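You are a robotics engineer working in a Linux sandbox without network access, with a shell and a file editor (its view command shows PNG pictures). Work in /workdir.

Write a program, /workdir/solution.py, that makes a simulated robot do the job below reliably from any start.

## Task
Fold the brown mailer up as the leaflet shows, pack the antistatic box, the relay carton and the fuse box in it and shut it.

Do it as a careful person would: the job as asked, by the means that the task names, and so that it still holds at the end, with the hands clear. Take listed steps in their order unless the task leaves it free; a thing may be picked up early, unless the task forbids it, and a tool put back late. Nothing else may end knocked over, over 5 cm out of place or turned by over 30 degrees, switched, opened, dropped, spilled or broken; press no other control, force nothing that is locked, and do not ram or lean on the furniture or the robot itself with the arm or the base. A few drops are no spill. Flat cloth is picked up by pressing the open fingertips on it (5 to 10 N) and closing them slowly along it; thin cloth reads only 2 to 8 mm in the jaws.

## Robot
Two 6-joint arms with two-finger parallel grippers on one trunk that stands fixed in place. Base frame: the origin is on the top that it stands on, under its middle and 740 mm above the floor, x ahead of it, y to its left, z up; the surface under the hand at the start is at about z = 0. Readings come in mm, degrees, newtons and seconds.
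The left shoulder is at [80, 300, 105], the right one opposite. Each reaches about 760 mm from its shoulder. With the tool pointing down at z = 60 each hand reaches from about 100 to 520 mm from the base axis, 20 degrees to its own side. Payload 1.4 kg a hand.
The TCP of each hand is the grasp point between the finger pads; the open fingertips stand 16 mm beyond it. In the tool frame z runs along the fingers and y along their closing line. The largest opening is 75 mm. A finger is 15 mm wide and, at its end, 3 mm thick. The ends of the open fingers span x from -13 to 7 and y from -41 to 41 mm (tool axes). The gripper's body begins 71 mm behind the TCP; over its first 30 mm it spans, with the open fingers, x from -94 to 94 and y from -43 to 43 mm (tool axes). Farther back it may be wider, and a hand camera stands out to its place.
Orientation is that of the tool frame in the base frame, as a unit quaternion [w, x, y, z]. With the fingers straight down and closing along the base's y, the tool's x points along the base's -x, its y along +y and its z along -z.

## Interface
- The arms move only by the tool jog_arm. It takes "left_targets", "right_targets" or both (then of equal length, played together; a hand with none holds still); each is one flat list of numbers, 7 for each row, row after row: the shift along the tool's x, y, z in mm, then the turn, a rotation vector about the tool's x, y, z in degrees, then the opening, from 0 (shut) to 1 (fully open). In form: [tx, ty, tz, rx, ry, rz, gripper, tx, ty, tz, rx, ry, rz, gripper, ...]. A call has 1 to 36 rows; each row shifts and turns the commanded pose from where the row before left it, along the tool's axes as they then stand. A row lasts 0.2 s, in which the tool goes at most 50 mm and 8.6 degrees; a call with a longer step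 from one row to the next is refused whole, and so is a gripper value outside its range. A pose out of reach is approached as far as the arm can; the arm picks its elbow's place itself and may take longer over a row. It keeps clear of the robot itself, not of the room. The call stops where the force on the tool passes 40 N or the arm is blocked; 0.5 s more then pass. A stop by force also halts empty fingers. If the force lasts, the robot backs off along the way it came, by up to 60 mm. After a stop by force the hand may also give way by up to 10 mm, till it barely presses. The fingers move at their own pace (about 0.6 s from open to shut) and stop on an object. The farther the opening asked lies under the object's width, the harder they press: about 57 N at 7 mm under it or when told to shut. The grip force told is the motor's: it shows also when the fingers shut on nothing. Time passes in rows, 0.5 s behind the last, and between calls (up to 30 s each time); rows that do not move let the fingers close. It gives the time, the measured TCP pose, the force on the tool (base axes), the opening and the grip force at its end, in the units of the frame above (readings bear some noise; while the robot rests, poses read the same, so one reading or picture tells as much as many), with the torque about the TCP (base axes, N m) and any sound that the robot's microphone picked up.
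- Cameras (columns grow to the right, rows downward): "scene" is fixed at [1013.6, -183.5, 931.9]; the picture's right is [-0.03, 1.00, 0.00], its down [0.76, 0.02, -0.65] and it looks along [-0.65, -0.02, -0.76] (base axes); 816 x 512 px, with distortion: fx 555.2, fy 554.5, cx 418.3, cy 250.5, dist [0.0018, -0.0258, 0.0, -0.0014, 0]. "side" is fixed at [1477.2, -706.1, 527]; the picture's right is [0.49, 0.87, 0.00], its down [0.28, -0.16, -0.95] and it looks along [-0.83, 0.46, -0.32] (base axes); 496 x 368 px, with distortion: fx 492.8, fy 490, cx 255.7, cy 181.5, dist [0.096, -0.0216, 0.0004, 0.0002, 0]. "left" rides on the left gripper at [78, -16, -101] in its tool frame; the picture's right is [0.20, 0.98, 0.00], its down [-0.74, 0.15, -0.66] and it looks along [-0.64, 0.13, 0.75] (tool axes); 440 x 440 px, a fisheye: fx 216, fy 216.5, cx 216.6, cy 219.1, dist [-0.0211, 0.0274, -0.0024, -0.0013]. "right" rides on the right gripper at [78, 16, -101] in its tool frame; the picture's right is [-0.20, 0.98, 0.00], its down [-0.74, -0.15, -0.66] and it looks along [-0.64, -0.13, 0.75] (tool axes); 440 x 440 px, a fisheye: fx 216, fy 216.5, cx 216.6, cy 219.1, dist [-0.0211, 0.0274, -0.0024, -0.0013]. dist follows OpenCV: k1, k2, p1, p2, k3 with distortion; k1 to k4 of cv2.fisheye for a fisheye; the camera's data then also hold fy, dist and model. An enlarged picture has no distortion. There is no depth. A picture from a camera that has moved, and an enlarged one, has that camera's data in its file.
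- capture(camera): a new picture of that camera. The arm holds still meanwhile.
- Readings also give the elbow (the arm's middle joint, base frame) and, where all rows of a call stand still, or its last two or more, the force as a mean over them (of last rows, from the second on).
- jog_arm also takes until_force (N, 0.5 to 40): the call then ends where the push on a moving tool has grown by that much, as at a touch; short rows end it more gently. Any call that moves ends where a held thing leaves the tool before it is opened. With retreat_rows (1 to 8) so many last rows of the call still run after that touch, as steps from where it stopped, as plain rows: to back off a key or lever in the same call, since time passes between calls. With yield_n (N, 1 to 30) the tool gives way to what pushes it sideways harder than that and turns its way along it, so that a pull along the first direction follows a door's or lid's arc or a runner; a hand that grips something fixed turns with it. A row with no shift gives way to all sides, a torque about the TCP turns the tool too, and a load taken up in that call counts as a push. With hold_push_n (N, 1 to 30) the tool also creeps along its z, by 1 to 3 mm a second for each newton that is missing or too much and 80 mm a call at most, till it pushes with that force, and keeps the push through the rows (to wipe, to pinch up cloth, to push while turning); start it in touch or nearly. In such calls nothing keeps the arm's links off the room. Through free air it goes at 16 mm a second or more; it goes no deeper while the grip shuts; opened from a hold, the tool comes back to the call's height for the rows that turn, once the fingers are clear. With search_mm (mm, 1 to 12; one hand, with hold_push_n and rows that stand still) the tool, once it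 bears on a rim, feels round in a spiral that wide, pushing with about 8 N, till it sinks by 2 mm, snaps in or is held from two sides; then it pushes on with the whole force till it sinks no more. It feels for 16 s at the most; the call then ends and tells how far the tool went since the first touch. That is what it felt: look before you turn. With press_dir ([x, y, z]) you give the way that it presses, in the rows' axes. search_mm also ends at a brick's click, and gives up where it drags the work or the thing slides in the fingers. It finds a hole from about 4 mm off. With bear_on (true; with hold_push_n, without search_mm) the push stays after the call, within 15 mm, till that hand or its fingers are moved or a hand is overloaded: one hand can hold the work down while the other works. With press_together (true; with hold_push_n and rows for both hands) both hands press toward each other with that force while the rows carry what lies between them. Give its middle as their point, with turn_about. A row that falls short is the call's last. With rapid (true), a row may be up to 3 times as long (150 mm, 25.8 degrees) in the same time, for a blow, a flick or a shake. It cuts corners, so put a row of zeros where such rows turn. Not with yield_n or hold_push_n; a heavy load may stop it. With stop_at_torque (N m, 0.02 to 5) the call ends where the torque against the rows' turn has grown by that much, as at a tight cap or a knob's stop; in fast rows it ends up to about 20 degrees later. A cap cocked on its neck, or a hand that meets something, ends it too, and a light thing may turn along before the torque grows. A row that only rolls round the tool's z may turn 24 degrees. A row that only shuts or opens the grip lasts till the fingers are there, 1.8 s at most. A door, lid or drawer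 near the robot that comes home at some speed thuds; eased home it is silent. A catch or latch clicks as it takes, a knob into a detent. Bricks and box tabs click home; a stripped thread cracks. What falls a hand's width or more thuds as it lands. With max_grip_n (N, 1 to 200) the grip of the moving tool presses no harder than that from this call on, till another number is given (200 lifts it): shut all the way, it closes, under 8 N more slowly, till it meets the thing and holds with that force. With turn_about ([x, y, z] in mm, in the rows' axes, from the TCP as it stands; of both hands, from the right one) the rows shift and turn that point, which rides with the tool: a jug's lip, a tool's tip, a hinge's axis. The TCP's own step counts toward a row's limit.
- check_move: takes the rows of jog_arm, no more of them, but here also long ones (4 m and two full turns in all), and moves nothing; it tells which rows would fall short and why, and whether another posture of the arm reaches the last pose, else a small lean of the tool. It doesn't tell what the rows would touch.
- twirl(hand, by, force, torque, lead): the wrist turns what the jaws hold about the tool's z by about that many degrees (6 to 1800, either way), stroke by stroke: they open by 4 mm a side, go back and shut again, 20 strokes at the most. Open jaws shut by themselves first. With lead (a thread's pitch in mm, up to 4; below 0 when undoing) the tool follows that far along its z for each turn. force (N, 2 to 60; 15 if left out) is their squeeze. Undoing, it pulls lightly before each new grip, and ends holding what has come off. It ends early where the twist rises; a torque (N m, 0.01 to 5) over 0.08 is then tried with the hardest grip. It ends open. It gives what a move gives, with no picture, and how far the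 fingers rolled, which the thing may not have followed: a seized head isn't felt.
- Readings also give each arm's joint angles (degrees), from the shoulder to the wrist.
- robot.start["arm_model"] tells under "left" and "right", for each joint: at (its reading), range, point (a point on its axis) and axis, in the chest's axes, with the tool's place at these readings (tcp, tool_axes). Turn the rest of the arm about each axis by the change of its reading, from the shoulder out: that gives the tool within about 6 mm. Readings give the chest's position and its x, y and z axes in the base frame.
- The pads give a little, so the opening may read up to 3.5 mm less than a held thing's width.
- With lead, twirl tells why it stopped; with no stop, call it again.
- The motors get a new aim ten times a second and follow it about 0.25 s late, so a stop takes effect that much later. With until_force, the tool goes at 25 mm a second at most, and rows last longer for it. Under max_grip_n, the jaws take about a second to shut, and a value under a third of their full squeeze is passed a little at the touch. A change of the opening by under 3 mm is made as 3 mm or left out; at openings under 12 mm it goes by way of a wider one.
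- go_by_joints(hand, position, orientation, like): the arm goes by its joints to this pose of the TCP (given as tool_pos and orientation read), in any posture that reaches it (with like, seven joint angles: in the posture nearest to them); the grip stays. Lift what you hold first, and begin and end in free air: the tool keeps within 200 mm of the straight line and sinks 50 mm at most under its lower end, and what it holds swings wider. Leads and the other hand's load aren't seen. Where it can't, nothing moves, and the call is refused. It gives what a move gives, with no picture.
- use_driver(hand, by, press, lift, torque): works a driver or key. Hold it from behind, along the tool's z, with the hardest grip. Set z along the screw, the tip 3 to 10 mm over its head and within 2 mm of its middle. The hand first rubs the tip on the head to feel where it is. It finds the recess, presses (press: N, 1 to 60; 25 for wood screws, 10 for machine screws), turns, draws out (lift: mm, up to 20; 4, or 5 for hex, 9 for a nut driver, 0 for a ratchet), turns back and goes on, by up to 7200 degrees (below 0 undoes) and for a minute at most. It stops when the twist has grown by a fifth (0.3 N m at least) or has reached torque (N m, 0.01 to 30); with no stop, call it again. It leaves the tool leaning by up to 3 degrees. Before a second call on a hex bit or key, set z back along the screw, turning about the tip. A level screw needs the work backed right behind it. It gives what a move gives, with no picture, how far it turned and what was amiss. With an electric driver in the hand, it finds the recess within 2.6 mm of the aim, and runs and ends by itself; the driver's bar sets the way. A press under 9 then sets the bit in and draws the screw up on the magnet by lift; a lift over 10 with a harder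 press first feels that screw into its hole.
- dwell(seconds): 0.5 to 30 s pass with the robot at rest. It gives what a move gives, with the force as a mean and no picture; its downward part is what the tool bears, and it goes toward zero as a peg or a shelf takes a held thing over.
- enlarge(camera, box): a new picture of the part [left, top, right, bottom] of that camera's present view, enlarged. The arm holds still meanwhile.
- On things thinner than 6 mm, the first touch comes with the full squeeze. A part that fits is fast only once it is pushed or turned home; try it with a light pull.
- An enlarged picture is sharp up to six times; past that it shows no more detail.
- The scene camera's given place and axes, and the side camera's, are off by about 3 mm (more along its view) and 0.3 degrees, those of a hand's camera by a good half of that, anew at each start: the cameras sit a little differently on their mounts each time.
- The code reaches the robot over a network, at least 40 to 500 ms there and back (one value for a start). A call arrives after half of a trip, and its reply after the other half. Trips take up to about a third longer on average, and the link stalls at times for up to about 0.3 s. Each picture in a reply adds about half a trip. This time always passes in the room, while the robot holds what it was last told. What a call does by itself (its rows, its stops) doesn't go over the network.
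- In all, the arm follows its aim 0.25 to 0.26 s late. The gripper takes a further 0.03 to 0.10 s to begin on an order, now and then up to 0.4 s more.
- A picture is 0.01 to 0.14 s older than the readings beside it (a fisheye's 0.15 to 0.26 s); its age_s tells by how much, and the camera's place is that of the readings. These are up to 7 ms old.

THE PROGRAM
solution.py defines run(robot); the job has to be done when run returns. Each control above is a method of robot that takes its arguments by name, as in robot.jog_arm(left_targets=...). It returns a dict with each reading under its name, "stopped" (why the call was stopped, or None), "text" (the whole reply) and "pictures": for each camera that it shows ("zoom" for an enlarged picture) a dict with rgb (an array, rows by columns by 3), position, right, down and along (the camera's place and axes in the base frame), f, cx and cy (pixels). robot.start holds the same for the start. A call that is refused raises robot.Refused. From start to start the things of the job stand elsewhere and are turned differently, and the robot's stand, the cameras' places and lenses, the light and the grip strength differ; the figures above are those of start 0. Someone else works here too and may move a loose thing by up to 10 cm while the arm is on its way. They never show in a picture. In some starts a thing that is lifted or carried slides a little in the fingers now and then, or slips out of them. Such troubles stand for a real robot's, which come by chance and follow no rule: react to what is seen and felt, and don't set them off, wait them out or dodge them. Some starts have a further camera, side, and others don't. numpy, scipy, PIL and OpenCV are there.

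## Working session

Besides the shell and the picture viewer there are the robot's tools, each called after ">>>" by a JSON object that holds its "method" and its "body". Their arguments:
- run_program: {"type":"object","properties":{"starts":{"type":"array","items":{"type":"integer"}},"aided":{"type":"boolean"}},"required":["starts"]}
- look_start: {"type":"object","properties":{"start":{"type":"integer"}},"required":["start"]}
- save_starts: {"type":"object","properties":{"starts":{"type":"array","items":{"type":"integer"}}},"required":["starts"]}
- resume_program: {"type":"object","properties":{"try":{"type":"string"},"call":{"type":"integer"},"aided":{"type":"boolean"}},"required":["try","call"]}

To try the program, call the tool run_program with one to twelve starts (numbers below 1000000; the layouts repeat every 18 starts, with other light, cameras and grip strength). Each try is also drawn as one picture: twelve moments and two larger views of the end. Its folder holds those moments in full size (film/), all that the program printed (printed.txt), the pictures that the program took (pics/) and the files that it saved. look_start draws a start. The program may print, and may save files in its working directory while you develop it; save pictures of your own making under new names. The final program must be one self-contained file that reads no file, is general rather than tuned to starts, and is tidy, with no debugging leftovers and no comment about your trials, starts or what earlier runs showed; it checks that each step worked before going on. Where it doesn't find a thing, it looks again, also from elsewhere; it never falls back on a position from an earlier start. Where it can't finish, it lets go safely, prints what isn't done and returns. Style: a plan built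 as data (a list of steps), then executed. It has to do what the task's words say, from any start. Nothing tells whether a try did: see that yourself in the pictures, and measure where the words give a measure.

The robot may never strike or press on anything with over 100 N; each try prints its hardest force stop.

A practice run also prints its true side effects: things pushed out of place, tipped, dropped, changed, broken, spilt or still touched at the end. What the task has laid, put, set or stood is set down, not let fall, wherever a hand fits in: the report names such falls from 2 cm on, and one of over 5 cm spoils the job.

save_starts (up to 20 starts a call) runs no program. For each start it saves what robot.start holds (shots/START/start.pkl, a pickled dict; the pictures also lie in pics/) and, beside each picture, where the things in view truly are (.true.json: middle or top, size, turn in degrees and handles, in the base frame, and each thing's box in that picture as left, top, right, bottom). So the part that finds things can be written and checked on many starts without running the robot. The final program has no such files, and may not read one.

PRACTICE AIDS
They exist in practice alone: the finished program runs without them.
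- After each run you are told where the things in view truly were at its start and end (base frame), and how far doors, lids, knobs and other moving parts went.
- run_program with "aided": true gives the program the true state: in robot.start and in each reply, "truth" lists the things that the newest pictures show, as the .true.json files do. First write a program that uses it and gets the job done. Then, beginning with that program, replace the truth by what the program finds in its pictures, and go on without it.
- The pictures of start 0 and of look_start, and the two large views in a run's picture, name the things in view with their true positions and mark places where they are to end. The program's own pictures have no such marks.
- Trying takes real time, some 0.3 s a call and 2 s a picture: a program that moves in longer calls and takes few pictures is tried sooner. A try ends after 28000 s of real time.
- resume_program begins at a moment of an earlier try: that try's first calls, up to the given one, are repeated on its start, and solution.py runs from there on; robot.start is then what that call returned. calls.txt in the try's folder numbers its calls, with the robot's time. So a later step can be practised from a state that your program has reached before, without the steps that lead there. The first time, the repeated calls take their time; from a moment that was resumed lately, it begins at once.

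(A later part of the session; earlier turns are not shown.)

```bash
cd /workdir; cat src/job.py
```

```text
from fold import *


# ---------------------------------------------------------------- the job

STAGES = ((388, 65, 82), (290, 32, 90), (365, 35, 90))      # x, y, yaw of the mailer, worked left of the middle
SLOTS = {"antistatic box": (31, 26), "relay carton": (-48, -30), "fuse box": (42, -32)}     # X toward the packing hand
LANES = ((0, disc(185, 200, 45)), (1, disc(50, -175, 55)), (2, disc(160, 115, 72)), (2, disc(295, 168, 22)),
         (2, disc(258, -12, 28)))            # stage, and where the hands come low in it


def grasp(flip, pitch):
    """The tool's pose in an item's frame: closing across its width, the wrist pitched toward the camera."""
    return at((0, 0, 3.5 + 6 * abs(sin(pitch))), lean(flip, pitch, flip))


class Job:
    def __init__(self, robot):
        self.rig = Rig(robot)
        self.eyes = Eyes(self.rig)
        self.hands = {h: Hand(self, h) for h in HANDS}
        self.items = [Item(name, *spec) for name, spec in ITEMS.items()]
        self.M = self.table = self.packer = self.near = self.far = None
        self.angles, self.locks = dict.fromkeys(PANELS, 0.0), {"+": 0, "-": 0}
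        self.stage, self.measured, self.lanes, self.carried = -1, False, LANES, None

    def note(self, *args):
        pass

    # ---- finding things

    def survey(self):
        """Find blank, table and items, and choose where to work."""
        views = [self.eyes.capture("scene")]
        self.M, share = find_blank(views)
        if share < 0.6:
            self.rig.move(**{h: [Way(at((240, 420 * s, 130), lean(180, 10, 180)), straight=False)] for h, s in zip(HANDS, (1, -1))})
            views += [self.eyes.capture(c) for c in self.eyes.fixed]
            self.M, share = find_blank(views)
            if share < 0.5:
                raise Failed("the flat mailer is nowhere to be seen")
        views = self.calibrate(((300, 150, 140, 0), (380, 160, 120, 50), (270, 190, 170, -45)))
        self.rig.move(still=1, **{h: [Way(at((310, 320 * s, 150), lean(180, 5, 180)), straight=False)] for h, s in zip(HANDS, (1, -1))})
        ends = [self.eyes.capture(c) for c in (*HANDS, "scene")]
        self.table = find_table([v for v in views if v.camera == "scene"] + ends)
        if self.table is None:
            raise Failed("the table is not to be seen")
        self.packer = self.hands["right"]
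        for item in self.items:
            if not self.spot(item, views + ends):
                self.search(item)
        away = -1 if np.mean([item.T[1, 3] for item in self.items]) > self.M[1, 3] else 1
        self.packer = self.hands["right" if away > 0 else "left"]
        support = lambda s: min(depth(self.table, p) for p in apply(self.stages(s)[2], [(100, -20, 0), (-100, -20, 0), (0, -60, 0)]))
        side = away if support(away) > min(5, support(-away)) else -away
        self.places = self.stages(side)
        self.near, self.far = (self.hands[h] for h in HANDS[::side])

    @staticmethod
    def stages(side):
        return [place(x, side * y, 90 + side * (yaw - 90)) for x, y, yaw in STAGES]

    def calibrate(self, stations):
        """Look at the flat blank from several sides, and learn from that where it and the hands truly are."""
        middle, views = apply(self.M, (0, 40, 0)), []
        for x, y, z, roll in stations:
            ways = {}
            for h, s in zip(HANDS, (1, -1)):
                p = np.array([x, s * np.clip(s * middle[1] + y, -50, 400), z])
                tilt = np.degrees(np.arctan2(np.linalg.norm((p - middle)[:2]), z + 60))
                ways[h] = [Way(at(p, lean(bearing(p - middle), min(tilt, 55), 180 + s * roll)), 75, straight=False)]
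            self.rig.move(still=1, **ways)
            views += [self.eyes.capture(c) for c in (*HANDS, "scene")]
        M, share = find_blank(views[-1:])
        if share > 0.6 and np.linalg.norm(apply(M, (0, 40, 0)) - middle) > 35:
            self.M = M
            raise Failed("the mailer has been moved")
        views += [v for v in (self.eyes.enlarge(c, apply(self.M, lifted(1.1 * BLANK))) for c in self.eyes.fixed) if v]
        self.M = self.eyes.calibrate(views, self.M)
        return views

    def measure_flat(self):
        self.calibrate(((330, 150, 120, 0), (400, 170, 110, 55), (300, 230, 90, -50), (260, 140, 160, 60), (400, 260, 100, 10)))
        self.measured = True

    def spot(self, item, views, z=0, near=None):
        """Take the item's pose from the best of those views that agree on it."""
        found = [f for f in (find_item(v, item, front_part(self.table, 150), z, near) for v in views) if f and f[1] < 4.5]
        backers = lambda T: sum(np.linalg.norm(T[:3, 3] - other[:3, 3]) < 25 for other, _ in found)
        if found:
            item.T = min(found, key=lambda f: f[1] - 1.5 * backers(f[0]))[0]
        return bool(found)

    def search(self, item):
        hand = self.packer
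        for x, y, toward, tilt in ((300, 300, 180, 10), (380, 380, 160, 35), (220, 420, 180, 5), (380, 200, 150, 35), (230, 190, 110, 25)):
            s = hand.sign
            hand.go(Way(at((x, s * y, 150), lean(s * toward, tilt, 180)), 75, straight=False), still=1)
            if self.spot(item, [self.eyes.capture(c) for c in (hand.name, *self.eyes.fixed)]):
                return
        raise Failed(f"the {item.name} is nowhere to be seen")

    def look(self, expected=None):
        """Stand both hands off and measure where the mailer lies and how its creases stand."""
        for farther in (0, 50, 0):
            self.rig.move(still=1, **{h: [hand.home(farther)] for h, hand in self.hands.items()})
            for arm in self.rig.arm.values():
                arm.recover()
            upright = self.angles["back"] > 30 or "back" in (expected or {})
            extent = apply(self.M, [(x, y, 0) for x in (-260, 260) for y in (-150, 150)] + [(0, 150, 260 * upright), (0, 330 * (self.angles["back"] < 30), 0)])
            views = [self.eyes.capture(h) for h in HANDS] + [self.eyes.enlarge(c, extent) for c in self.eyes.fixed]
            if self.measure([view for view in views if view], expected or {}):
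                return
        raise Failed("the mailer can't be made out")

    def measure(self, views, expected):
        fit = track(self.eyes, views, self.M, self.angles, expected)
        self.note(f"share {fit.share:.2f}")
        if fit.share < 0.5:
            return False
        for item in filter(self.is_in_box, self.items):
            item.T = fit.M @ inv(self.M) @ item.T
        self.M = fit.M
        self.angles.update(fit.angles)
        for h, hand in self.hands.items():
            hand.arm.correct(self.eyes.errors[h][6:] + fit.errors[h])
            self.locks[hand.side] *= is_rolled(self.angles, hand.side)
        return True

    # ---- moving things about

    def room(self, item):
        """For each cell of the table, how far it is from where this item would be in the way."""
        taken = [other.outline() for other in self.items if other is not item]
        stops = [self.M] + self.places[self.stage + 1:]
        for i, (A, B) in enumerate(zip(stops, stops[1:] + stops[-1:])):
            outline = BLANK if self.stage + i < 0 else np.minimum(BLANK, (250, 90))
            taken += [apply(blend(A, B, s), lifted(outline)) for s in np.linspace(0, 1, 12)]
        taken += [apply(self.places[stage], lifted(lane * (s, 1))) for stage, lane in self.lanes if stage >= self.stage for s in (1, -1)]
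        taken += [disc(0, 0, 60), disc(60, 300, 70), disc(60, -300, 70)]
        taken += [np.array([(25, y), (95, y), (95, 2 * y), (25, 2 * y)]) for y in (200, -200)]
        free = cv2.dilate(cover([self.table]), np.ones((7, 7))) & (1 - cover(taken))
        return cv2.distanceTransform(free, cv2.DIST_L2, 5) * CELL

    @staticmethod
    def margin(item, room, x, y, yaw):
        """The least room round the item and the fingers beside it, if it lay at (x, y, yaw)."""
        length, width = item.size[:2] / 2
        points = [(a * length, b * width) for a in (-1, -0.5, 0, 0.5, 1) for b in (-1, 0, 1)] + [(0, width + 10), (0, -width - 10)]
        cells = (np.stack([x, y], -1)[..., None, :] + apply(place(0, 0, yaw), lifted(points))[:, :2] - CORNER) / CELL
        cells = np.clip(np.round(cells).astype(int), 0, np.array(room.shape) - 1)
        return room[cells[..., 0], cells[..., 1]].min(-1)

    def grasps(self, T, pitches):
        """The grasps by which the packing hand can take up an item that lies at T."""
        for pitch in pitches:
            for flip in (0, 180):
                if self.can_reach(T @ grasp(flip, pitch)):
                    yield grasp(flip, pitch)

    def can_reach(self, T):
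        return all(self.packer.arm.solve(pose(z * UP) @ T) is not None for z in (0, 45))

    def is_ready(self, item):
        """Out of the mailer's way, and lying so that it can be packed."""
        return self.margin(item, self.room(item), *item.T[:2, 3], heading(item.T)) > 5 and any(True for _ in self.grasps(item.T, [20]))

    def parking(self, item, held):
        """A free place where an item that is held by grasp `held` can be set down and taken up again."""
        room, shoulder = self.room(item), self.packer.arm.points[0, :2]
        x, y = CELLS[::2, ::2, 0].ravel(), CELLS[::2, ::2, 1].ravel()
        radius = np.hypot(x - shoulder[0], y - shoulder[1])
        within = (radius > 175) & (radius < 470) & (x > 130) & (cover([front_part(self.table, 190)])[::2, ::2].ravel() > 0)
        x, y, radius = x[within], y[within], radius[within]
        ample, options = np.clip(room[::2, ::2].ravel()[within].max() / 5, 12, 25), []
        aside = 0.05 * (np.abs(y) - 0.6 * x) - 0.1 * np.maximum(radius - 340, 0)
        for yaw in range(0, 360, 15):
            camera = wrap(yaw + heading(held) - np.degrees(np.arctan2(y - shoulder[1], x - shoulder[0])) - 180)
            margin = self.margin(item, room, x, y, yaw)
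            score = np.minimum(margin, ample) + aside - 0.02 * np.maximum(np.abs(camera) - 55, 0)
            options += [(score[i], x[i], y[i], yaw) for i in np.flatnonzero((margin > 9) & (np.abs(camera) < 95))]
        tried = []
        for _, *spot in sorted(options, reverse=True):
            if all(np.abs(np.subtract(spot, old)).max() > 20 for old in tried):
                tried.append(spot)
                if self.can_reach(place(*spot) @ held) and any(True for _ in self.grasps(place(*spot), [20])):
                    return place(*spot)
                if len(tried) > 25:
                    break
        return None

    def approach(self, item, choose):
        """Hover over the item as `choose` says, and look again until it lies where it was thought to."""
        hand = self.packer
        for _ in range(4):
            held = choose()
            if held is None:
                return None
            before = item.T
            hand.reach(Way(pose(55 * UP) @ before @ held, 75, straight=False), within=2.5)
            if not self.spot(item, [self.eyes.capture(hand.name)], near=before[:3, 3]):
                hand.lift(150)
                self.search(item)
            turn = wrap(heading(item.T) - heading(before))
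            item.T = item.T @ place(0, 0, 180 * (abs(turn) > 90))
            if np.linalg.norm(item.T[:3, 3] - before[:3, 3]) < 15 and abs(wrap(heading(item.T) - heading(before))) < 12:
                return held
        raise Failed(f"the {item.name} doesn't keep its place")

    def pick(self, item, held, height):
        hand, T = self.packer, item.T @ held
        hand.reach(Way(pose(24 * UP) @ T, min(75, item.size[1] + 22)))
        hand.reach(Way(T), speed=80)
        hand.grip(0, 25, 6)
        self.check_held(item)
        self.carried = item, T
        hand.go(Way(pose(25 * UP) @ T), Way(pose(height * UP) @ T), speed=120)
        self.check_held(item)

    def holds(self, item):
        return abs(self.packer.arm.opening - item.size[1] + 1) < 5 and self.packer.arm.squeeze > 3

    def check_held(self, item):
        if not self.holds(item):
            raise Failed(f"the {item.name} is not in the fingers")

    def put(self, item, T, opening, height):
        """Lower the tool to pose T, let the item go and rise."""
        hand = self.packer
        hand.reach(Way(pose(12 * UP) @ T), speed=100)
        self.check_held(item)
        hand.go(Way(T, force=-1.0 * UP), speed=40, still=2)
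        self.carried = None
        hand.grip(item.size[1] + opening, 200)
        hand.go(Way(T), Way(T @ pose((0, 0, -height))), speed=100)

    def set_aside(self, item):
        """Carry the item to a free place; False if there is none for it yet."""
        def choose():
            for held in self.grasps(item.T, (20, 0, 35, -15)):
                goal[:] = [self.parking(item, held)]
                if goal[0] is not None:
                    return held

        goal = []
        held = self.approach(item, choose)
        if held is None:
            return False
        self.pick(item, held, 55)
        item.T = goal[0]
        self.packer.go(Way(pose(55 * UP) @ item.T @ held, straight=False))
        self.put(item, item.T @ held, 16, 60)
        return True

    def draw_near(self, item):
        """Press on an item that can't be grasped where it lies, and draw it toward the middle of the arm's reach."""
        def choose():
            out = item.T[:2, 3] - hand.arm.points[0, :2]
            tilt = np.interp(np.linalg.norm(out), (150, 300, 450, 620), (-25, 10, 20, 50))
            return inv(item.T) @ at(apply(item.T, item.size[2] * UP), lean(bearing(-out), tilt, bearing(-out)))

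        hand = self.packer
        held = self.approach(item, choose)
        T, start = item.T @ held, item.T[:3, 3]
        others = [other for other in self.items if other is not item]

        def worth(shift):
            path = [start + s * shift for s in np.linspace(0.2, 1, 5)]
            room = min(min(depth(self.table, p), np.linalg.norm(p) - 80, *(-depth(o.outline(), p) for o in others)) for p in path)
            radius = np.linalg.norm((start + shift - hand.arm.points[0])[:2])
            return min(room - item.size[0] / 2, 10) - 0.3 * max(abs(radius - 330) - 100, 0) - 0.02 * np.linalg.norm(shift)

        shift = max((d * np.array([cos(a), sin(a), 0]) for a in range(0, 360, 15) for d in (60, 100, 140, 180)), key=worth)
        hand.reach(Way(pose(12 * UP) @ T, 14))
        hand.go(Way(T), Way(T, force=-6 * UP), speed=50, still=1)
        hand.go(Way(pose(shift) @ T, force=2 * unit(shift) - 6 * UP), speed=70, still=1)
        hand.lift(75)
        item.T = pose(shift) @ item.T

    def clear_one(self, items):
        """Deal with one of the items that isn't ready."""
        waiting = [item for item in items if not self.is_ready(item)]
        for item in waiting:
            if self.set_aside(item):
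                return
        stuck = [item for item in waiting if not any(True for _ in self.grasps(item.T, (20, 0, 35, -15)))]
        if stuck:
            self.draw_near(stuck[0])
        elif self.lanes:
            self.lanes = ()
        else:
            raise Failed("there is no free place on the table")

    def press_points(self, goal):
        """Two points of the mailer, and tool axes, by which the hands can slide it to `goal`."""
        path = [blend(self.M, goal, s) for s in (0, 0.25, 0.5, 0.75, 1)]
        flat = self.angles["back"] < 30
        points = [(x, y, 3) for x in range(-210, 211, 30) for y in range(-105, 300, 30) if depth(BLANK, (x, y)) > 27] if flat else \
                 [(hand.sign * x, y, z) for hand in self.hands.values() for x, y, z in
                  ([(105, -25, 71)] if self.angles["outer" + hand.side] > 60 else [(85, 0, 3), (125, 0, 3), (140, 0, 3)])]
        points = np.array([p for p in points if all(depth(self.table, q) > 12 and np.linalg.norm(q) > 170 for q in (apply(M, p) for M in path))])
        tracks, usable = np.array([apply(M, points) for M in path]), {}
        for h in HANDS:
            radius = np.linalg.norm((tracks - self.rig.arm[h].points[0])[..., :2], axis=-1)
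            usable[h] = np.flatnonzero((radius.min(0) > 235) & (radius.max(0) < 500))
        score = lambda i, j: min((tracks[:, i, 1] - tracks[:, j, 1]).min(), 290) - 0.3 * np.linalg.norm((points[i] + points[j]) / 2 - (0, 20, 3))
        for pair in sorted(((i, j) for i in usable["left"] for j in usable["right"]), key=lambda pair: -score(*pair))[:15]:
            if (tracks[:, pair[0], 1] - tracks[:, pair[1], 1]).min() < 165:
                continue
            choice = {}
            for h, i, s in zip(HANDS, pair, (1, -1)):
                arm = self.rig.arm[h]
                out = (tracks[:, i] - arm.points[0])[:, :2]
                tilt = np.interp(np.linalg.norm(out, axis=1).max(), (300, 500), (8, 25))
                R = lean(bearing(-out[2]), tilt, bearing(-out[2])) if flat else lean(90 * s, 20, 90 * s + 8 * s)
                if all(arm.solve(at(p, R), 50) is not None for p in tracks[::2, i]):
                    choice[h] = (points[i], R)
            if len(choice) == 2:
                return choice
        return None

    def slide(self, stage):
        """Press on the mailer with both hands and slide it to the place of this stage, or as far as they can."""
        for share in (1, 0.7, 0.45, 0.25):
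            goal = blend(self.M, self.places[stage], 1.1 * share)
            choice = self.press_points(goal)
            if choice:
                break
        else:
            raise Failed("the hands can't slide the mailer from where it lies")
        start, move, force = self.M, self.rig.move, 9
        on = lambda h, M, shift=0: at(apply(M, choice[h][0]) + shift, choice[h][1])
        move(still=1, **{h: [Way(on(h, start, 110 * UP), 0, straight=False), Way(on(h, start, 14 * UP))] for h in HANDS})
        move(speed=50, still=1, **{h: [Way(on(h, start)), Way(on(h, start), force=-force * UP)] for h in HANDS})
        lag = lambda h, M: (apply(M, choice[h][0]) - self.rig.arm[h].tip()) * (1, 1, 0)
        off = {h: -lag(h, start) for h in HANDS}
        push = {h: 0.35 * force * unit(lag(h, goal) + off[h] + 1e-6) - force * UP for h in HANDS}
        move(speed=70, still=1, **{h: [Way(on(h, blend(start, goal, s), off[h]), force=push[h]) for s in (0.02, 0.25, 0.5, 0.75, 1)] for h in HANDS})
        extra = dict.fromkeys(HANDS, 0)
        for _ in range(3):
            left = {h: lag(h, goal) + off[h] for h in HANDS}
            self.note(f"slide {choice['left'][0]} {choice['right'][0]} {left['left']} {left['right']} z {[self.rig.arm[h].tip()[2].round() for h in HANDS]}")
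            if max(np.linalg.norm(v) for v in left.values()) < 3:
                break
            extra = {h: extra[h] + left[h] for h in HANDS}
            move(speed=40, still=1, **{h: [Way(on(h, goal, off[h] + extra[h]), force=push[h])] for h in HANDS})
        now = {h: self.rig.arm[h].true() for h in HANDS}
        move(speed=100, **{h: [Way(now[h], force=-force * UP), Way(now[h]), Way(pose(105 * UP) @ now[h])] for h in HANDS})
        self.M, self.stage = blend(start, goal, 0.88), max(self.stage, stage - (share < 1))

    def is_at(self, stage, within=14):
        return np.linalg.norm(apply(inv(self.M) @ self.places[stage], [(-150, 0, 0), (150, 0, 0)]) - [(-150, 0, 0), (150, 0, 0)], axis=1).max() < within

    def pack(self, item):
        """Take the item up and lay it in its place in the box, the wrist leaning away from the nearest wall."""
        hand, (x, y) = self.packer, SLOTS[item.name]
        beside = Way(at((270, 290 * hand.sign, 115), lean(180, 8, 180)), straight=False)
        hand.go(beside)
        held = self.approach(item, lambda: next(self.grasps(item.T, [20]), None))
        if held is None:
            return self.clear_one([item])
        self.pick(item, held, 110)
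        roll = 15 * np.sign(y)
        T = pose((x, y, 3 + item.size[1] / 2 * sin(15)), rot([roll, 0, 0])) @ grasp(0, 20)
        over = lambda p, opening=None: hand.to(p, T[:3, :3], opening)
        hand.go(beside, hand.to((205, -25, 125), lean(0, 25, 0), straight=False))
        self.check_held(item)
        hand.reach(over((x + 8, 0.3 * y, 105)))
        self.check_held(item)
        hand.go(hand.way(T @ pose((0, 0, -30))), speed=80)
        self.put(item, hand.way(T).T, 9, 55)
        item.T = self.M @ pose((hand.sign * x, y, 3))
        hand.go(over((x - 5, 0, 110), 75), still=2)
        seen = self.spot(item, [self.eyes.capture(hand.name)], 3, item.T[:3, 3])
        hand.go(over((x + 35, 0, 120)), hand.to((205, -25, 140), lean(0, 35, 20)))
        if not seen:
            self.search(item)

    def is_in_box(self, item):
        return self.stage == 2 and (np.abs(apply(inv(self.M), item.T[:3, 3])[:2]) < (100, 65)).all()

    def is_packed(self, item):
        corners = apply(inv(self.M), lifted(item.outline()))
        return np.abs(corners[:, 0]).max() < 99 and corners[:, 1].min() > -64 and corners[:, 1].max() < 70

    # ---- the steps that fold

    def hold_floor(self, hand, y=-12):
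        hand.hold((38, y, 3), lean(0, 32, 0), 18, 36)

    def hold_rim(self, hand, y=-38, opening=36):
        for x in (95, 87):
            hand.hold((x, y, 68), lean(0, 62, 0), 18, opening, EDGE)
            self.note("rim", hand)
            if hand.lag()[2] > -12:
                return
            hand.lift()
        raise Failed("the hand slips off the side wall")

    def other(self, hand):
        return self.near if hand is self.far else self.far

    def ear(self, hand, wall):
        loose = not is_rolled(self.angles, self.other(hand).side)
        self.hold_floor(self.other(hand), 24 if loose and wall == "back" else -12)      # there a finger keeps the wall from tipping in
        fold_ear(hand, wall, self.angles[wall], self.angles[wall + " ear" + hand.side], 170 if loose else 163)
        self.other(hand).lift()

    def overhangs(self, hand):
        """Whether the end of the side panel lies beyond the table's edge."""
        return depth(self.table, apply(hand.world(), (238, -6, 0))) < -4

    def is_loose(self, hand):
        """Whether fingers can get under the end of the side panel."""
        ends = [apply(frame("inner" + hand.side, self.angles), (248 * hand.sign, 0, 0))[2], self.angles["outer" + hand.side] - 15]
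        return self.overhangs(hand) or max(ends) > 10

    def stand(self, hand):
        self.hold_floor(self.other(hand))
        raise_side(hand, self.overhangs(hand))
        self.other(hand).lift()

    def side(self, hand):
        holder, rolled = self.other(hand), is_rolled(self.angles, hand.side)
        if rolled or is_rolled(self.angles, holder.side):
            self.hold_floor(holder)
        else:
            hold_front(holder, self.angles["front"])
        self.rig.heard = ""
        if rolled:
            hand.reach(at_side(hand, 85, 110, 0, 36, straight=False), at_side(hand, 85, 26, 0, 36))
        else:
            roll_side(hand)
        lock_side(hand)
        holder.lift(opening=36)
        self.locks[hand.side] += max(self.rig.heard.count("click"), 0.7)

    def is_half_up(self, hand):
        return self.angles["outer" + hand.side] > 10 and not self.is_locked(hand)

    def is_locked(self, hand):
        """Both tabs have clicked, or the wall has been pressed home three times."""
        return self.locks[hand.side] >= 2

    def on_lid(self, hand, action):
        self.hold_rim(self.other(hand))
        action(hand, self.angles["lid"] + self.angles["back"] - 89)
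        self.other(hand).lift()

    def shut(self):
        self.hold_rim(self.near, -46, 18)
        shut_lid(self.far, self.near, self.angles["lid"] + self.angles["back"] - 89, self.angles["tuck"])

    def let_go(self):
        """After a mishap: put back what is carried, open the fingers and draw the hands away, the one that presses last."""
        for hand in sorted(self.hands.values(), key=lambda hand: np.abs(hand.arm.bend).max()):
            arm = hand.arm
            for escape in (-30 * arm.true()[:3, 2], 20 * UP + 30 * unit((arm.tip() - arm.points[0]) * (1, 1, 0))):
                try:
                    hand.ease()
                    if hand is self.packer and self.carried and self.holds(self.carried[0]):
                        item, T = self.carried
                        hand.lift()
                        hand.go(Way(pose(100 * UP) @ T, straight=False))
                        self.put(item, T, 16, 30)
                    hand.grip(min(75, arm.opening + 25), 200, 3)
                    hand.go(Way(pose(escape) @ arm.true()), speed=80)
                    hand.lift()
                    break
                except Failed:
                    continue
```

```bash
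cd /workdir; cat src/plan.py src/shape.py src/head.txt; cat dev/tap.py
```

```text
from job import *


# ---------------------------------------------------------------- the plan

class Step:
    """`act` is repeated until `done`. `creases` gives (least, usual, most) degrees for the creases that it works on,
    and `needs` the earlier steps that must still hold."""

    def __init__(self, name, act, *args, creases=None, done=None, unless=None, needs=(), tries=3, look=True):
        self.name, self.act, self.args, self.creases = name, act, args, creases or {}
        self.check, self.unless, self.needs, self.tries, self.look = done, unless, needs, tries, look

    def done(self, job):
        if self.unless and self.unless():
            return True
        return all(low <= job.angles[c] <= high for c, (low, _, high) in self.creases.items()) and (not self.check or self.check())


def make_plan(job):
    near, far = job.near, job.far
    plan = [
        Step("set the things aside", job.clear_one, job.items, done=lambda: all(map(job.is_ready, job.items)), tries=10, look=False),
        Step("slide the blank in front of the robot", job.slide, 0, done=lambda: job.is_at(0), tries=5),
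        Step("measure it there", job.measure_flat, done=lambda: job.measured, look=False),
        Step("pry up a lid wing", pry, near, (-155.4, 207), (-1, 0), 58.4, (0, 1), 60, creases={"wing" + far.side: (17, 27, 60)}),
        Step("raise the back wall", raise_back, far, near, job.angles,
             creases={"back": (70, 83, 100), "lid": (-40, -14, 15), "back ear+": (-180, -38, 180), "back ear-": (-180, -38, 180),
                      "wing" + far.side: (-180, 6, 180)}),
        Step("draw the mailer near", job.slide, 1, done=lambda: job.is_at(1)),
        Step("pry up the front wall", pry, near, (60, -134), (0, -1), 67.4, (1, 0), 35, creases={"front": (7, 10, 120)}, tries=5),
        Step("raise the front wall", raise_front, near, far,
             creases={"front": (77, 88, 110), "front ear+": (-180, -41, 180), "front ear-": (-180, -41, 180)}),
        Step("push the mailer out", job.slide, 2, done=lambda: job.is_at(2)),
    ]
    walls = []
    for hand in (far, near):
        k = hand.side
        before = [
            Step("fold a back ear in", job.ear, hand, "back", creases={"back ear" + k: (72, 84, 120)}),
            Step("fold a front ear in", job.ear, hand, "front", creases={"front ear" + k: (72, 84, 120)}),
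            Step("pry up a side panel", pry, hand, (250, -35), (1, 0), 67, (0, 1), 40, creases={"inner" + k: (7, 13, 120)},
                 unless=partial(job.is_loose, hand)),
        ]
        stand = Step("stand a side panel up", job.stand, hand, needs=before,
                     creases={"outer" + k: (30, 50, 120), "inner" + k: (-180, 14, 180)})
        walls.append(Step("roll a side wall over and lock it", job.side, hand, done=partial(job.is_locked, hand), needs=[stand], tries=4,
                          creases={"outer" + k: (72, 90, 120), "inner" + k: (-180, 95, 180), "front": (-180, 89, 180), "back": (-180, 88, 180)}))
        plan += before + [stand, walls[-1]]
    plan += [Step("pack the " + item.name, job.pack, item, done=partial(job.is_packed, item), needs=walls, tries=5) for item in job.items]
    flaps = [
        Step("crease the tuck flap", job.on_lid, far, crease_tuck, creases={"tuck": (40, 57, 100), "lid": (-60, -12, 22)}),
        Step("crease a lid wing", job.on_lid, near, crease_wing, creases={"wing" + near.side: (84, 92, 115)}),
        Step("crease a lid wing", job.on_lid, far, crease_wing, creases={"wing" + far.side: (84, 92, 115)}),
    ]
    tuck = Step("tuck the lid in", job.shut, creases={"lid": (72, 91, 100), "tuck": (-180, 89, 180)}, needs=walls + flaps, tries=4)
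    return plan + flaps + [tuck, Step("press the lid home", press_lid, far, creases={"lid": (86, 91, 100)}, needs=[tuck])]


def carry_out(job, step):
    for _ in range(step.tries):
        if step.done(job):
            return
        for earlier in step.needs:
            carry_out(job, earlier)
        for action in (partial(attempt, job, step), partial(inspect, job, step)):
            try:
                action()
            except Failed as trouble:
                print(f"{step.name}: {trouble}")
                job.let_go()
    if not step.done(job):
        raise Failed(step.name)


def attempt(job, step):
    if step.creases and not job.is_at(job.stage, 35) and not any(map(job.is_half_up, job.hands.values())):
        job.slide(job.stage)
        job.look()
    step.act(*step.args)


def inspect(job, step):
    if step.look:
        job.look({crease: usual for crease, (_, usual, _) in step.creases.items()})


def run(robot):
    job = Job(robot)
    plan = [Step("find the mailer and the things", job.survey, done=lambda: job.near is not None, look=False)]
    try:
        carry_out(job, plan[0])
        plan = make_plan(job)
        while plan:
            carry_out(job, plan[0])
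            del plan[0]
    except Failed:
        job.let_go()
        print("Not done: " + "; ".join(step.name for step in plan))
from core import *


# ---------------------------------------------------------------- the mailer
# Its frame: X along the base, +Y toward the lid. A panel is (parent, point on its hinge, way out, outline).

def arc(x, y, radius, first, last, count):
    return [(x + radius * cos(a), y + radius * sin(a)) for a in np.linspace(first, last, count)]


def disc(x, y, radius):
    return np.array(arc(x, y, radius, 0, 330, 12))


def mirrored(points, flip):
    points = np.array(points, float)
    return np.vstack([points, points[::-1] * flip])


PANELS = {
    "base": (None, None, None, mirrored([(108.3, -66.6), (108.3, 66.6)], (-1, 1))),
    "front": ("base", (0, -66.6), (0, -1), mirrored([*arc(0, -134, 11, 60, 0, 2), (105, -134), (105, -66.6)], (-1, 1))),
    "back": ("base", (0, 66.6), (0, 1), mirrored([(105, 66.6), (105, 134.6)], (-1, 1))),
    "lid": ("back", (0, 134.6), (0, 1), mirrored([(97, 134.6), (97, 263.5)], (-1, 1))),
    "tuck": ("lid", (0, 263.5), (0, 1), mirrored([(92.8, 263.5), *arc(70.8, 303.5, 22, 0, 90, 4)], (-1, 1))),
}
for s, k in ((1, "+"), (-1, "-")):
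    for name, parent, hinge, outline in (
            ("outer", "base", 108.3, mirrored([(108.3, 68), (176.3, 68)], (1, -1))),
            ("top", "outer" + k, 176.3, mirrored([(176.3, 63.6), (183, 63.6)], (1, -1))),
            ("inner", "top" + k, 183, mirrored([(183, 63.6), (248, 60)], (1, -1))),
            ("front ear", "front", 105, [(105, -69.5), (105, -132.5), (142, -130), (166, -117), (166, -70)]),
            ("back ear", "back", 105, [(105, 69.5), (105, 132.5), (142, 130), (166, 117), (166, 70)]),
            ("wing", "lid", 97, [(97, 135), (112, 140), (124, 148), (140, 165), (155.4, 190), (155.4, 236), (97, 257)])):
        PANELS[name + k] = (parent, (s * hinge, 0), (s, 0), np.array(outline, float) * (s, 1))

BLANK = mirrored([*arc(0, -134, 11, 90, 0, 4), (105, -134), (105, -132.5), (142, -130), (166, -117), (166, -73),
                  (163, -69.5), (176.3, -68), (176.3, -63.6), (248, -60), (248, -46.5), (250, -45), (250, -25),
                  (248, -23), (248, 23), (250, 25), (250, 45), (248, 46.5), (248, 60), (176.3, 63.6), (176.3, 68),
                  (163, 69.5), (166, 73), (166, 117), (142, 130), (105, 132.5), (105, 134.6), (100, 136), (112, 140),
                  (124, 148), (140, 165), (155.4, 190), (155.4, 236), (97, 257), (97, 263.3), (92.8, 263.3),
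                  *arc(70.8, 303.5, 22, 0, 90, 5)], (-1, 1))


def frame(panel, angles):
    """Takes a panel's points on the flat blank to where they are with the creases at `angles`."""
    parent, hinge, out, _ = PANELS[panel]
    if parent is None:
        return np.eye(4)
    p, R = np.array([*hinge, 1.5]), rot(np.array([out[1], -out[0], 0]) * angles.get(panel, 0))
    return frame(parent, angles) @ pose(p - R @ p, R)


def lifted(points, z=0.0):
    return np.c_[points, np.zeros(len(points)) + z]


def depth(outline, point):
    """How far (mm) a point lies inside an outline; below 0 outside."""
    return cv2.pointPolygonTest(np.asarray(outline, np.float32)[:, :2].copy(), (float(point[0]), float(point[1])), True)


def along(outline, step):
    """Points along an anticlockwise outline, with their outward normals."""
    points, normals = [], []
    for a, b in zip(outline, np.roll(outline, -1, 0)):
        length = np.linalg.norm(b - a)
        if length >= 8:
            t, count = (b - a) / length, max(1, int((length - 3) / step))
            points += [a + (1.5 + (i + 0.5) / count * (length - 3)) * t for i in range(count)]
            normals += [(t[1], -t[0])] * count
    return np.array(points), np.array(normals)


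class Item:
    def __init__(self, name, size, tint):
        self.name, self.size, self.tint = name, np.array(size, float), np.array(tint)
        self.corners = np.array([(x, y, z) for z in (0, 1) for x, y in ((.5, .5), (-.5, .5), (-.5, -.5), (.5, -.5))]) * size
        self.T = None

    def outline(self, T=None):
        return apply(self.T if T is None else T, self.corners[:4])[:, :2]


CARD_TINT = np.array([0.092, -0.073])        # tints are (log red/green, log blue/green), less the table's
ITEMS = {"antistatic box": ((105, 54, 18), (0.30, 0.26)),
         "relay carton": ((70, 45, 18), (-0.50, 0.65)),
         "fuse box": ((56, 36, 17), (0.07, -0.72))}
"""Fold the flat mailer into a box, pack three things in it and shut it.

The cameras and the arms' true joint angles are calibrated on the flat blank. A plan of steps is then carried out;
after each step the mailer's pose and creases are measured again, and a step that hasn't worked is repeated.
Lengths are in mm, angles in degrees, forces in newtons.
"""
"""harness: logs, truth comparison, dataset, resume"""
import sys,pickle,glob,os,traceback,time; sys.path[:0]=['/workdir/src']
from plan import *
np.set_printoptions(suppress=True,precision=1,linewidth=200)
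NAMES={'back wall':'back','front wall':'front','lid':'lid','tuck flap':'tuck'}
for w,k in(('right','+'),('left','-')):
    for a,b in(('back ear','back ear'),('front ear','front ear'),('inner wall','inner'),('outer wall','outer'),('wall top','top'),('lid wing','wing')): NAMES[f'{w} {a}']=b+k
short=lambda n:''.join(w[0] for w in n.rstrip('+-').split()).upper().replace('T','T' if n=='tuck' else 't')+(n[-1] if n[-1] in'+-' else '')
f0=lambda v:','.join(f'{x:.0f}' for x in v)
class Tap:
    def __init__(s,robot): s.robot,s.start,s.Refused,s.calls,s.A,s.P,s.t,s.fresh=robot,robot.start,robot.Refused,0,{},{},0,set(); s.see(robot.start)
    def __getstate__(s): return {k:v for k,v in s.__dict__.items() if k not in('robot','Refused')}
    def __setstate__(s,d): s.__dict__.update(d)
    def see(s,r):
        t=r.get('truth') or []; s.t=r.get('t',s.t)
        for x in t['things'] if isinstance(t,dict) else t:
            n=NAMES.get(x['name'][13:])
            if n and 'now' in x: s.A[n]=x['now']; s.fresh.add(n)
            elif 'centre' in x and 'yaw' in x: s.P[x['name']]=(*x['centre'],x['yaw'],x.get('tilt',0)); s.fresh.add(x['name'])
    def __getattr__(s,name):
        if name.startswith('_') or name=='robot': raise AttributeError(name)
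        def call(**kw):
            s.calls+=1
            try: r=getattr(s.robot,name)(**kw)
            except s.Refused as e: print('  REFUSED',name,str(e)[:150]); raise
            s.see(r); s.W={h:r.get(h+'_wrist_force',s.__dict__.get('W',{}).get(h)) for h in HANDS}
            if name=='jog_arm':
                extra=[l for l in r['text'].split('\n') if not l.startswith(('t:','left_','right_','chest','truth','stops so far','hardest press')) and 'joints allow' not in l]
                if extra: print(f'  NOTE c{s.calls}',' / '.join(extra)[:170])
            return r
        return call
def _slim(v):
    d={k:x for k,x in v.__dict__.items() if k not in('log','tint','maps')}; d['lens']={k:x for k,x in v.lens.items() if k!='rgb'}; return d
View.__getstate__=_slim
def pack_view(v):
    L=dict(v.lens); L['rgb']=cv2.imencode('.png',L['rgb'])[1]; return dict(camera=v.camera,lens=L,T=v.T,table=v.table,posture=getattr(v,'posture',None))
class Lab(Job):
    aid=True; D=np.eye(4); step=''; n=0; detail=''; probe=False; share=''
    def truth(s):
        b=s.rig.robot.P.get('brown mailer'); return None if b is None else s.D@place(b[0],b[1],b[3])
    def off(s,T,U): D=inv(T)@U; return f'({D[0,3]:.1f},{D[1,3]:.1f},{heading(D):.1f})'
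    def save(s,kind,views,**kw):
        tap=s.rig.robot; s.n+=1
        pickle.dump(dict(kind=kind,step=s.step,views=[pack_view(v) for v in views],M=s.M,angles=dict(s.angles),true=s.truth(),A=dict(tap.A),P=dict(tap.P),fresh=set(tap.fresh),D=s.D,table=s.table,
            q={h:(a.q,a.offset,a.opening) for h,a in s.rig.arm.items()},model=tap.start['arm_model'],**kw),open(f'{"probe" if kind=="probe" else "look"}{s.n:02d}.pkl','wb'))
    def calibrate(s,stations):
        V=Job.calibrate(s,stations); E=s.eyes; s.D=np.eye(4); T=s.truth()
        print(' calib',len(E.sightings),'sightings',''.join(v.camera[:2]+' ' for v,*_ in E.sightings),'rms',np.sqrt((E.misfit**2).mean()).round(2),'L',E.errors['left'][6:],'R',E.errors['right'][6:],'M-true',T is not None and s.off(T,s.M))
        s.save('calib',V)
        if T is not None: s.D=s.M@inv(T)
        return V
    def spot(s,item,views,z=0,near=None):
        r=Job.spot(s,item,views,z,near); b=s.rig.robot.P.get(item.name)
        if near is not None: s.save('spot',views,item=item.name,T=item.T,found=r)
        if r and b: U=s.D@place(b[0],b[1],b[3]); U=U@place(0,0,180*(abs(heading(inv(U)@item.T))>90)); print('  spot',item.name[:5],views[0].camera,len(views),f0(b),s.off(U,item.T))
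        else: print('  spot',item.name[:5],r,item.T is not None and f0([*item.T[:2,3],heading(item.T)]))
        return r
    def measure(s,views,expected):
        tap=s.rig.robot; s.save('look',views,expected=expected); T=s.truth(); was=s.M
        ok=True
        if s.aid: s.M=T; s.angles.update(tap.A)
        else: ok=Job.measure(s,views,expected)
        show=[c for c in PANELS if c in expected or (c in tap.fresh and abs(tap.A.get(c,0)-s.angles[c])>6 and not(c[-1] in'+-' and is_rolled(s.angles,c[-1]) and 'wing' not in c))]
        print(f' look{s.n} {s.share} t={tap.t:.0f} M=({f0([*s.M[:2,3],heading(s.M)])}) moved{s.off(was,s.M)}',*([] if s.aid or T is None else ['err'+s.off(T,s.M)]),*[f'{short(c)}={s.angles[c]:.0f}'+(f'[{tap.A[c]:.0f}]' if c in tap.A and not s.aid else '') for c in show],
              *([f'tilt {tap.P["brown mailer"][4]}'] if T is not None and tap.P['brown mailer'][4] else []))
        tap.fresh.clear(); return ok
    def note(s,tag,*hands):
        tap=s.rig.robot
        if tag.startswith('share'): s.share=tag[6:]; return
        if s.probe and hands and not tag.startswith(('press','top','shut','pry')): h=hands[0]; tap.fresh.clear(); s.save('probe',[s.eyes.capture(h.name)],tag=tag,bend=h.arm.bend,goal=h.arm.goal,command=h.arm.command)
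        o=f'   . {tag} c{tap.calls}'
        for h in hands:
            a=h.arm; p=h.tip(); o+=f' {h.name[0]}({f0(p)}) e({f0(p-apply(h.local(a.fk(a.goal)),TIP))}) o{a.opening:.1f} g{a.squeeze:.0f}'
            if a.opening>20: o+=' F'+'/'.join(','.join(f'{x:.1f}' for x in h.tip(finger(k,a.opening-3))) for k in(1,-1))
        if s.detail and tag.startswith(s.detail): tap.enlarge(camera=h.name,box=[140,160,300,260])
        o+=' N'+'/'.join(f'{np.linalg.norm(tap.W[h]):.0f}' for h in HANDS)
        T=s.truth(); o+=' '+' '.join(f'{short(c)}={v:.0f}' for c,v in tap.A.items() if abs(v-s.angles[c])>3)
        print(o,s.off(s.M,T) if T is not None else '')
def find_state(pattern,t):
    """the saved state, among runs matching the pattern, whose last call ended at time t"""
    for d in sorted(glob.glob(f'/workdir/runs/{pattern}_start*'),reverse=True):
        if not os.path.exists(d+'/calls.txt') or not os.path.exists(d+'/out.txt'): continue
        T={l.split()[0]:l.split()[1] for l in open(d+'/calls.txt') if len(l.split())>2}
        for l in open(d+'/out.txt'):
            if l.startswith(('#','END')):
                c=l.split()[-2][1:]
                if c in T and abs(float(T[c])-t)<0.06:
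                    f=f"{d}/step{int(l.split()[0][1:]):02d}.pkl" if l[0]=='#' else sorted(glob.glob(d+'/step*.pkl'))[-1]
                    print('resumed',f[14:]); return pickle.load(open(f,'rb'))
def go(robot,aid=True,last=99,resume=None,first=0,after=None,probe=False):
    sys.stdout=open('out.txt','w',buffering=1)
    try:
        if resume:
            j=find_state(resume,robot.start['t']); tap=j.rig.robot; tap.robot,tap.Refused=robot,robot.Refused; first=j.next
            for it in j.items: it.__class__=Item
        else:
            j=Lab(Tap(robot)); tap=j.rig.robot; j.step='survey'; j.aid=aid
            carry_out(j,Step('survey',j.survey,done=lambda:j.near is not None,look=False))
        j.aid=aid; j.probe=probe
        for i,st in list(enumerate(make_plan(j)))[first:last+1]:
            j.next=i; j.step=st.name; pickle.dump(j,open(f'step{i:02d}.pkl','wb')); print(f'#{i} {st.name} c{tap.calls} t={tap.t:.0f}')
            carry_out(j,st)
        j.next=last+1; pickle.dump(j,open(f'step{last+1:02d}.pkl','wb')); print(f'END c{tap.calls} t={tap.t:.0f}')
        if after: after(j)
    except Failed as e: print('FAILED',e)
    except Exception: print(traceback.format_exc()[-900:])
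```

```bash
cd /workdir; cat runs/068_start49/out.txt | cut -c1-700
```

```text
resumed 067_start49/step03.pkl
#3 pry up a lid wing c107 t=147
   . pry down c112 r(-133,206,2) e(-0,-0,-0) o67.3 g0 F-99.0,206.0,2.5/-166.3,206.8,1.2 N1/20  (0.0,0.0,0.0)
   . pry shut c113 r(-132,207,2) e(0,0,0) o57.7 g11 F-103.1,206.5,2.6/-160.8,207.3,1.5 N1/22  (2.0,-0.3,0.0)
   . pry 12 c114 r(-130,206,9) e(1,-1,1) o57.4 g10 F-102.2,205.6,3.5/-158.6,206.4,13.9 N1/20 W+=12 (2.0,-0.3,0.0)
   . pry 62 c115 r(-111,209,26) e(6,3,-3) o55.0 g7 F-96.9,209.4,1.9/-124.5,209.4,49.5 N1/21 W+=63 (2.0,-0.3,0.0)
 look7 0.89 t=178 M=(387,-66,98) moved(1.5,-1.6,-0.1) err(-0.4,-1.3,-0.1) W+=30[29]
END c123 t=178
drift [-0.3  2.2 -0.1] [0.5 0.2 0. ] [0. 0. 0. 0. 0. 0.]
drift [ 0.6 -0.2  0.4] [ 0.2 -0.2 -0. ] [-0.4  0.2  0.2 -0.5  0.2 -0.5]
```

```bash
cd /workdir; grep -n -A14 '^#3' runs/067_start49/out.txt | cut -c1-330 | head -50; grep -h -B2 -A3 "can't take" runs/067_*/out.txt | cut -c1-260 | head -70
```

```text
20:#3 pry up a lid wing c107 t=147
21-   . pry down c112 r(-135,206,2) e(-1,-1,-0) o67.8 g0 F-100.7,205.3,2.8/-168.4,206.4,1.7 N1/22  (0.0,0.0,0.0)
22-   . pry shut c113 r(-133,207,2) e(1,0,-0) o58.1 g8 F-103.6,206.0,2.8/-161.7,207.1,1.3 N1/20  (2.0,-0.3,0.0)
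23-  NOTE c114 right hand out of reach, approached as far as the arm can: row 1 (row 1: the arm can't take that pose from this posture; short by 0.0 mm and 4.0 degrees)
24-pry up a lid wing: the arm stopped: out of reach
25- look7 0.90 t=191 M=(388,-71,100) moved(-3.2,-1.6,1.5) err(0.1,-0.1,0.5) W+=1[0]
26-  REFUSED jog_arm row 1 steps farther than a row can; nothing moved
27-pry up a lid wing: the move was refused: row 1 steps farther than a row can; nothing moved
28- look8 0.89 t=204 M=(388,-71,100) moved(0.0,-0.8,0.0) err(0.1,-0.9,0.5) W+=1[0]
29-   . pry down c152 r(-134,206,2) e(-1,0,-0) o67.1 g0 F-100.0,205.2,2.9/-167.0,206.6,1.3 N1/19  (-0.1,0.9,-0.5)
30-   . pry shut c153 r(-134,205,2) e(-1,-0,-0) o58.7 g6 F-104.4,204.9,2.6/-163.1,205.9,1.1 N1/19  (3.0,1.3,-0.5)
31-  NOTE c154 right hand out of reach, approached as far as the arm can: row 1 (row 1: the arm can't take that pose from this posture; short by 0.0 mm and 4.0 degrees)
32-pry up a lid wing: the arm stopped: out of reach
33- look9 0.88 t=241 M=(390,-72,101) moved(-2.0,-0.9,1.2) err(-0.9,-1.9,0.7) W+=1[0]
34-FAILED pry up a lid wing
   . pry 12 c140 l(-141,206,14) e(2,-1,1) o52.1 g12 F-115.7,206.0,9.2/-167.0,206.7,18.6 N19/2 W-=12 (-4.3,2.5,1.0)
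   . pry 62 c141 l(-123,213,32) e(6,6,-0) o51.8 g11 F-110.6,212.9,9.2/-136.3,212.9,54.1 N25/0 W-=62 (-2.5,3.7,2.0)
  NOTE c143 left hand out of reach, approached as far as the arm can: row 1 (row 1: the arm can't take that pose from this posture; short by 0.0 mm and 5.0 degrees)
pry up a lid wing: the arm stopped: out of reach
 look8 0.87 t=266 M=(386,63,81) moved(0.2,-2.6,-1.9) err(-1.0,-0.8,0.1) W-=31[29]
#4 raise the back wall c158 t=266
--
   . pry down c428 l(223,-38,-2) e(1,-0,-0) o74.9 g0 F260.3,-38.4,-3.6/185.5,-38.2,-0.7 N19/2 I-=99 t-=80 (1.5,2.1,-0.1)
   . pry shut c429 l(221,-38,-2) e(-0,-0,-0) o67.2 g13 F255.0,-38.5,-3.7/187.9,-38.3,-0.8 N20/1 I-=99 t-=80 (3.5,2.0,-0.1)
  NOTE c430 left hand out of reach, approached as far as the arm can: row 1 (row 1: the arm can't take that pose from this posture; short by 0.0 mm and 6.0 degrees)
pry up a side panel: the arm stopped: out of reach
 look22 0.85 t=809 M=(366,31,92) moved(-5.0,1.9,0.1) err(-1.5,-1.3,0.2) I+=0[1]
   . pry down c449 l(223,-36,-2) e(1,-0,-0) o74.6 g0 F260.0,-35.6,-3.2/185.5,-35.6,-0.3 N20/1 I-=99 t-=80 (1.5,1.3,-0.2)
--
   . pry 12 c259 l(55,-111,2) e(-2,2,2) o61.5 g12 F55.2,-141.4,6.3/54.9,-80.6,-2.9 N19/0 F=11 W+=0 T=0 (1.7,-10.6,-1.8)
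   . pry 37 c260 l(56,-102,17) e(-1,6,4) o61.5 g13 F56.4,-127.6,33.3/55.5,-76.1,-0.3 N23/0 F=36 W+=0 T=0 (1.7,-10.6,-1.8)
  NOTE c262 left hand out of reach, approached as far as the arm can: row 1 (row 1: the arm can't take that pose from this posture; short by 0.0 mm and 4.0 degrees)
pry up the front wall: the arm stopped: out of reach
 look13 0.83 t=454 M=(308,35,90) moved(-1.4,-0.9,2.4) err(-1.6,-2.1,0.2) F=10[9]
#7 raise the front wall c277 t=454
--
   . pry 12 c200 r(59,-101,5) e(-1,2,1) o64.0 g8 F58.5,-133.0,10.1/58.7,-69.8,-0.3 N0/21 F=12 (0.4,-1.2,0.2)
   . pry 37 c201 r(58,-93,18) e(-2,5,1) o64.0 g8 F58.4,-119.5,36.1/58.1,-66.2,0.6 N1/23 F=36 (0.4,-1.2,0.2)
  NOTE c203 right hand out of reach, approached as far as the arm can: row 1 (row 1: the arm can't take that pose from this posture; short by 0.0 mm and 3.0 degrees)
pry up the front wall: the arm stopped: out of reach
 look12 0.82 t=410 M=(277,-33,88) moved(-1.1,15.1,-3.4) err(-0.9,-1.8,0.4) F=13[12]
#7 raise the front wall c218 t=410
--
   . pry down c112 r(-135,206,2) e(-1,-1,-0) o67.8 g0 F-100.7,205.3,2.8/-168.4,206.4,1.7 N1/22  (0.0,0.0,0.0)
   . pry shut c113 r(-133,207,2) e(1,0,-0) o58.1 g8 F-103.6,206.0,2.8/-161.7,207.1,1.3 N1/20  (2.0,-0.3,0.0)
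  NOTE c114 right hand out of reach, approached as far as the arm can: row 1 (row 1: the arm can't take that pose from this posture; short by 0.0 mm and 4.0 degrees)
pry up a lid wing: the arm stopped: out of reach
 look7 0.90 t=191 M=(388,-71,100) moved(-3.2,-1.6,1.5) err(0.1,-0.1,0.5) W+=1[0]
  REFUSED jog_arm row 1 steps farther than a row can; nothing moved
--
   . pry down c152 r(-134,206,2) e(-1,0,-0) o67.1 g0 F-100.0,205.2,2.9/-167.0,206.6,1.3 N1/19  (-0.1,0.9,-0.5)
   . pry shut c153 r(-134,205,2) e(-1,-0,-0) o58.7 g6 F-104.4,204.9,2.6/-163.1,205.9,1.1 N1/19  (3.0,1.3,-0.5)
  NOTE c154 right hand out of reach, approached as far as the arm can: row 1 (row 1: the arm can't take that pose from this posture; short by 0.0 mm and 4.0 degrees)
pry up a lid wing: the arm stopped: out of reach
 look9 0.88 t=241 M=(390,-72,101) moved(-2.0,-0.9,1.2) err(-0.9,-1.9,0.7) W+=1[0]
FAILED pry up a lid wing
--
   . pry 12 c202 l(56,-101,6) e(-1,2,1) o64.6 g12 F56.2,-132.8,10.4/56.3,-69.0,0.6 N19/1 F=11 (-0.7,-0.1,0.3)
   . pry 37 c203 l(55,-92,19) e(-2,6,1) o64.6 g11 F55.8,-118.7,36.7/55.2,-64.6,1.4 N21/1 F=36 (-0.7,-0.1,0.3)
  NOTE c205 left hand out of reach, approached as far as the arm can: row 1 (row 1: the arm can't take that pose from this posture; short by 0.0 mm and 4.0 degrees)
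pry up the front wall: the arm stopped: out of reach
 look11 0.85 t=382 M=(284,35,91) moved(-0.2,14.3,2.5) err(1.0,-1.6,-0.8) F=11[11]
#7 raise the front wall c220 t=382
```

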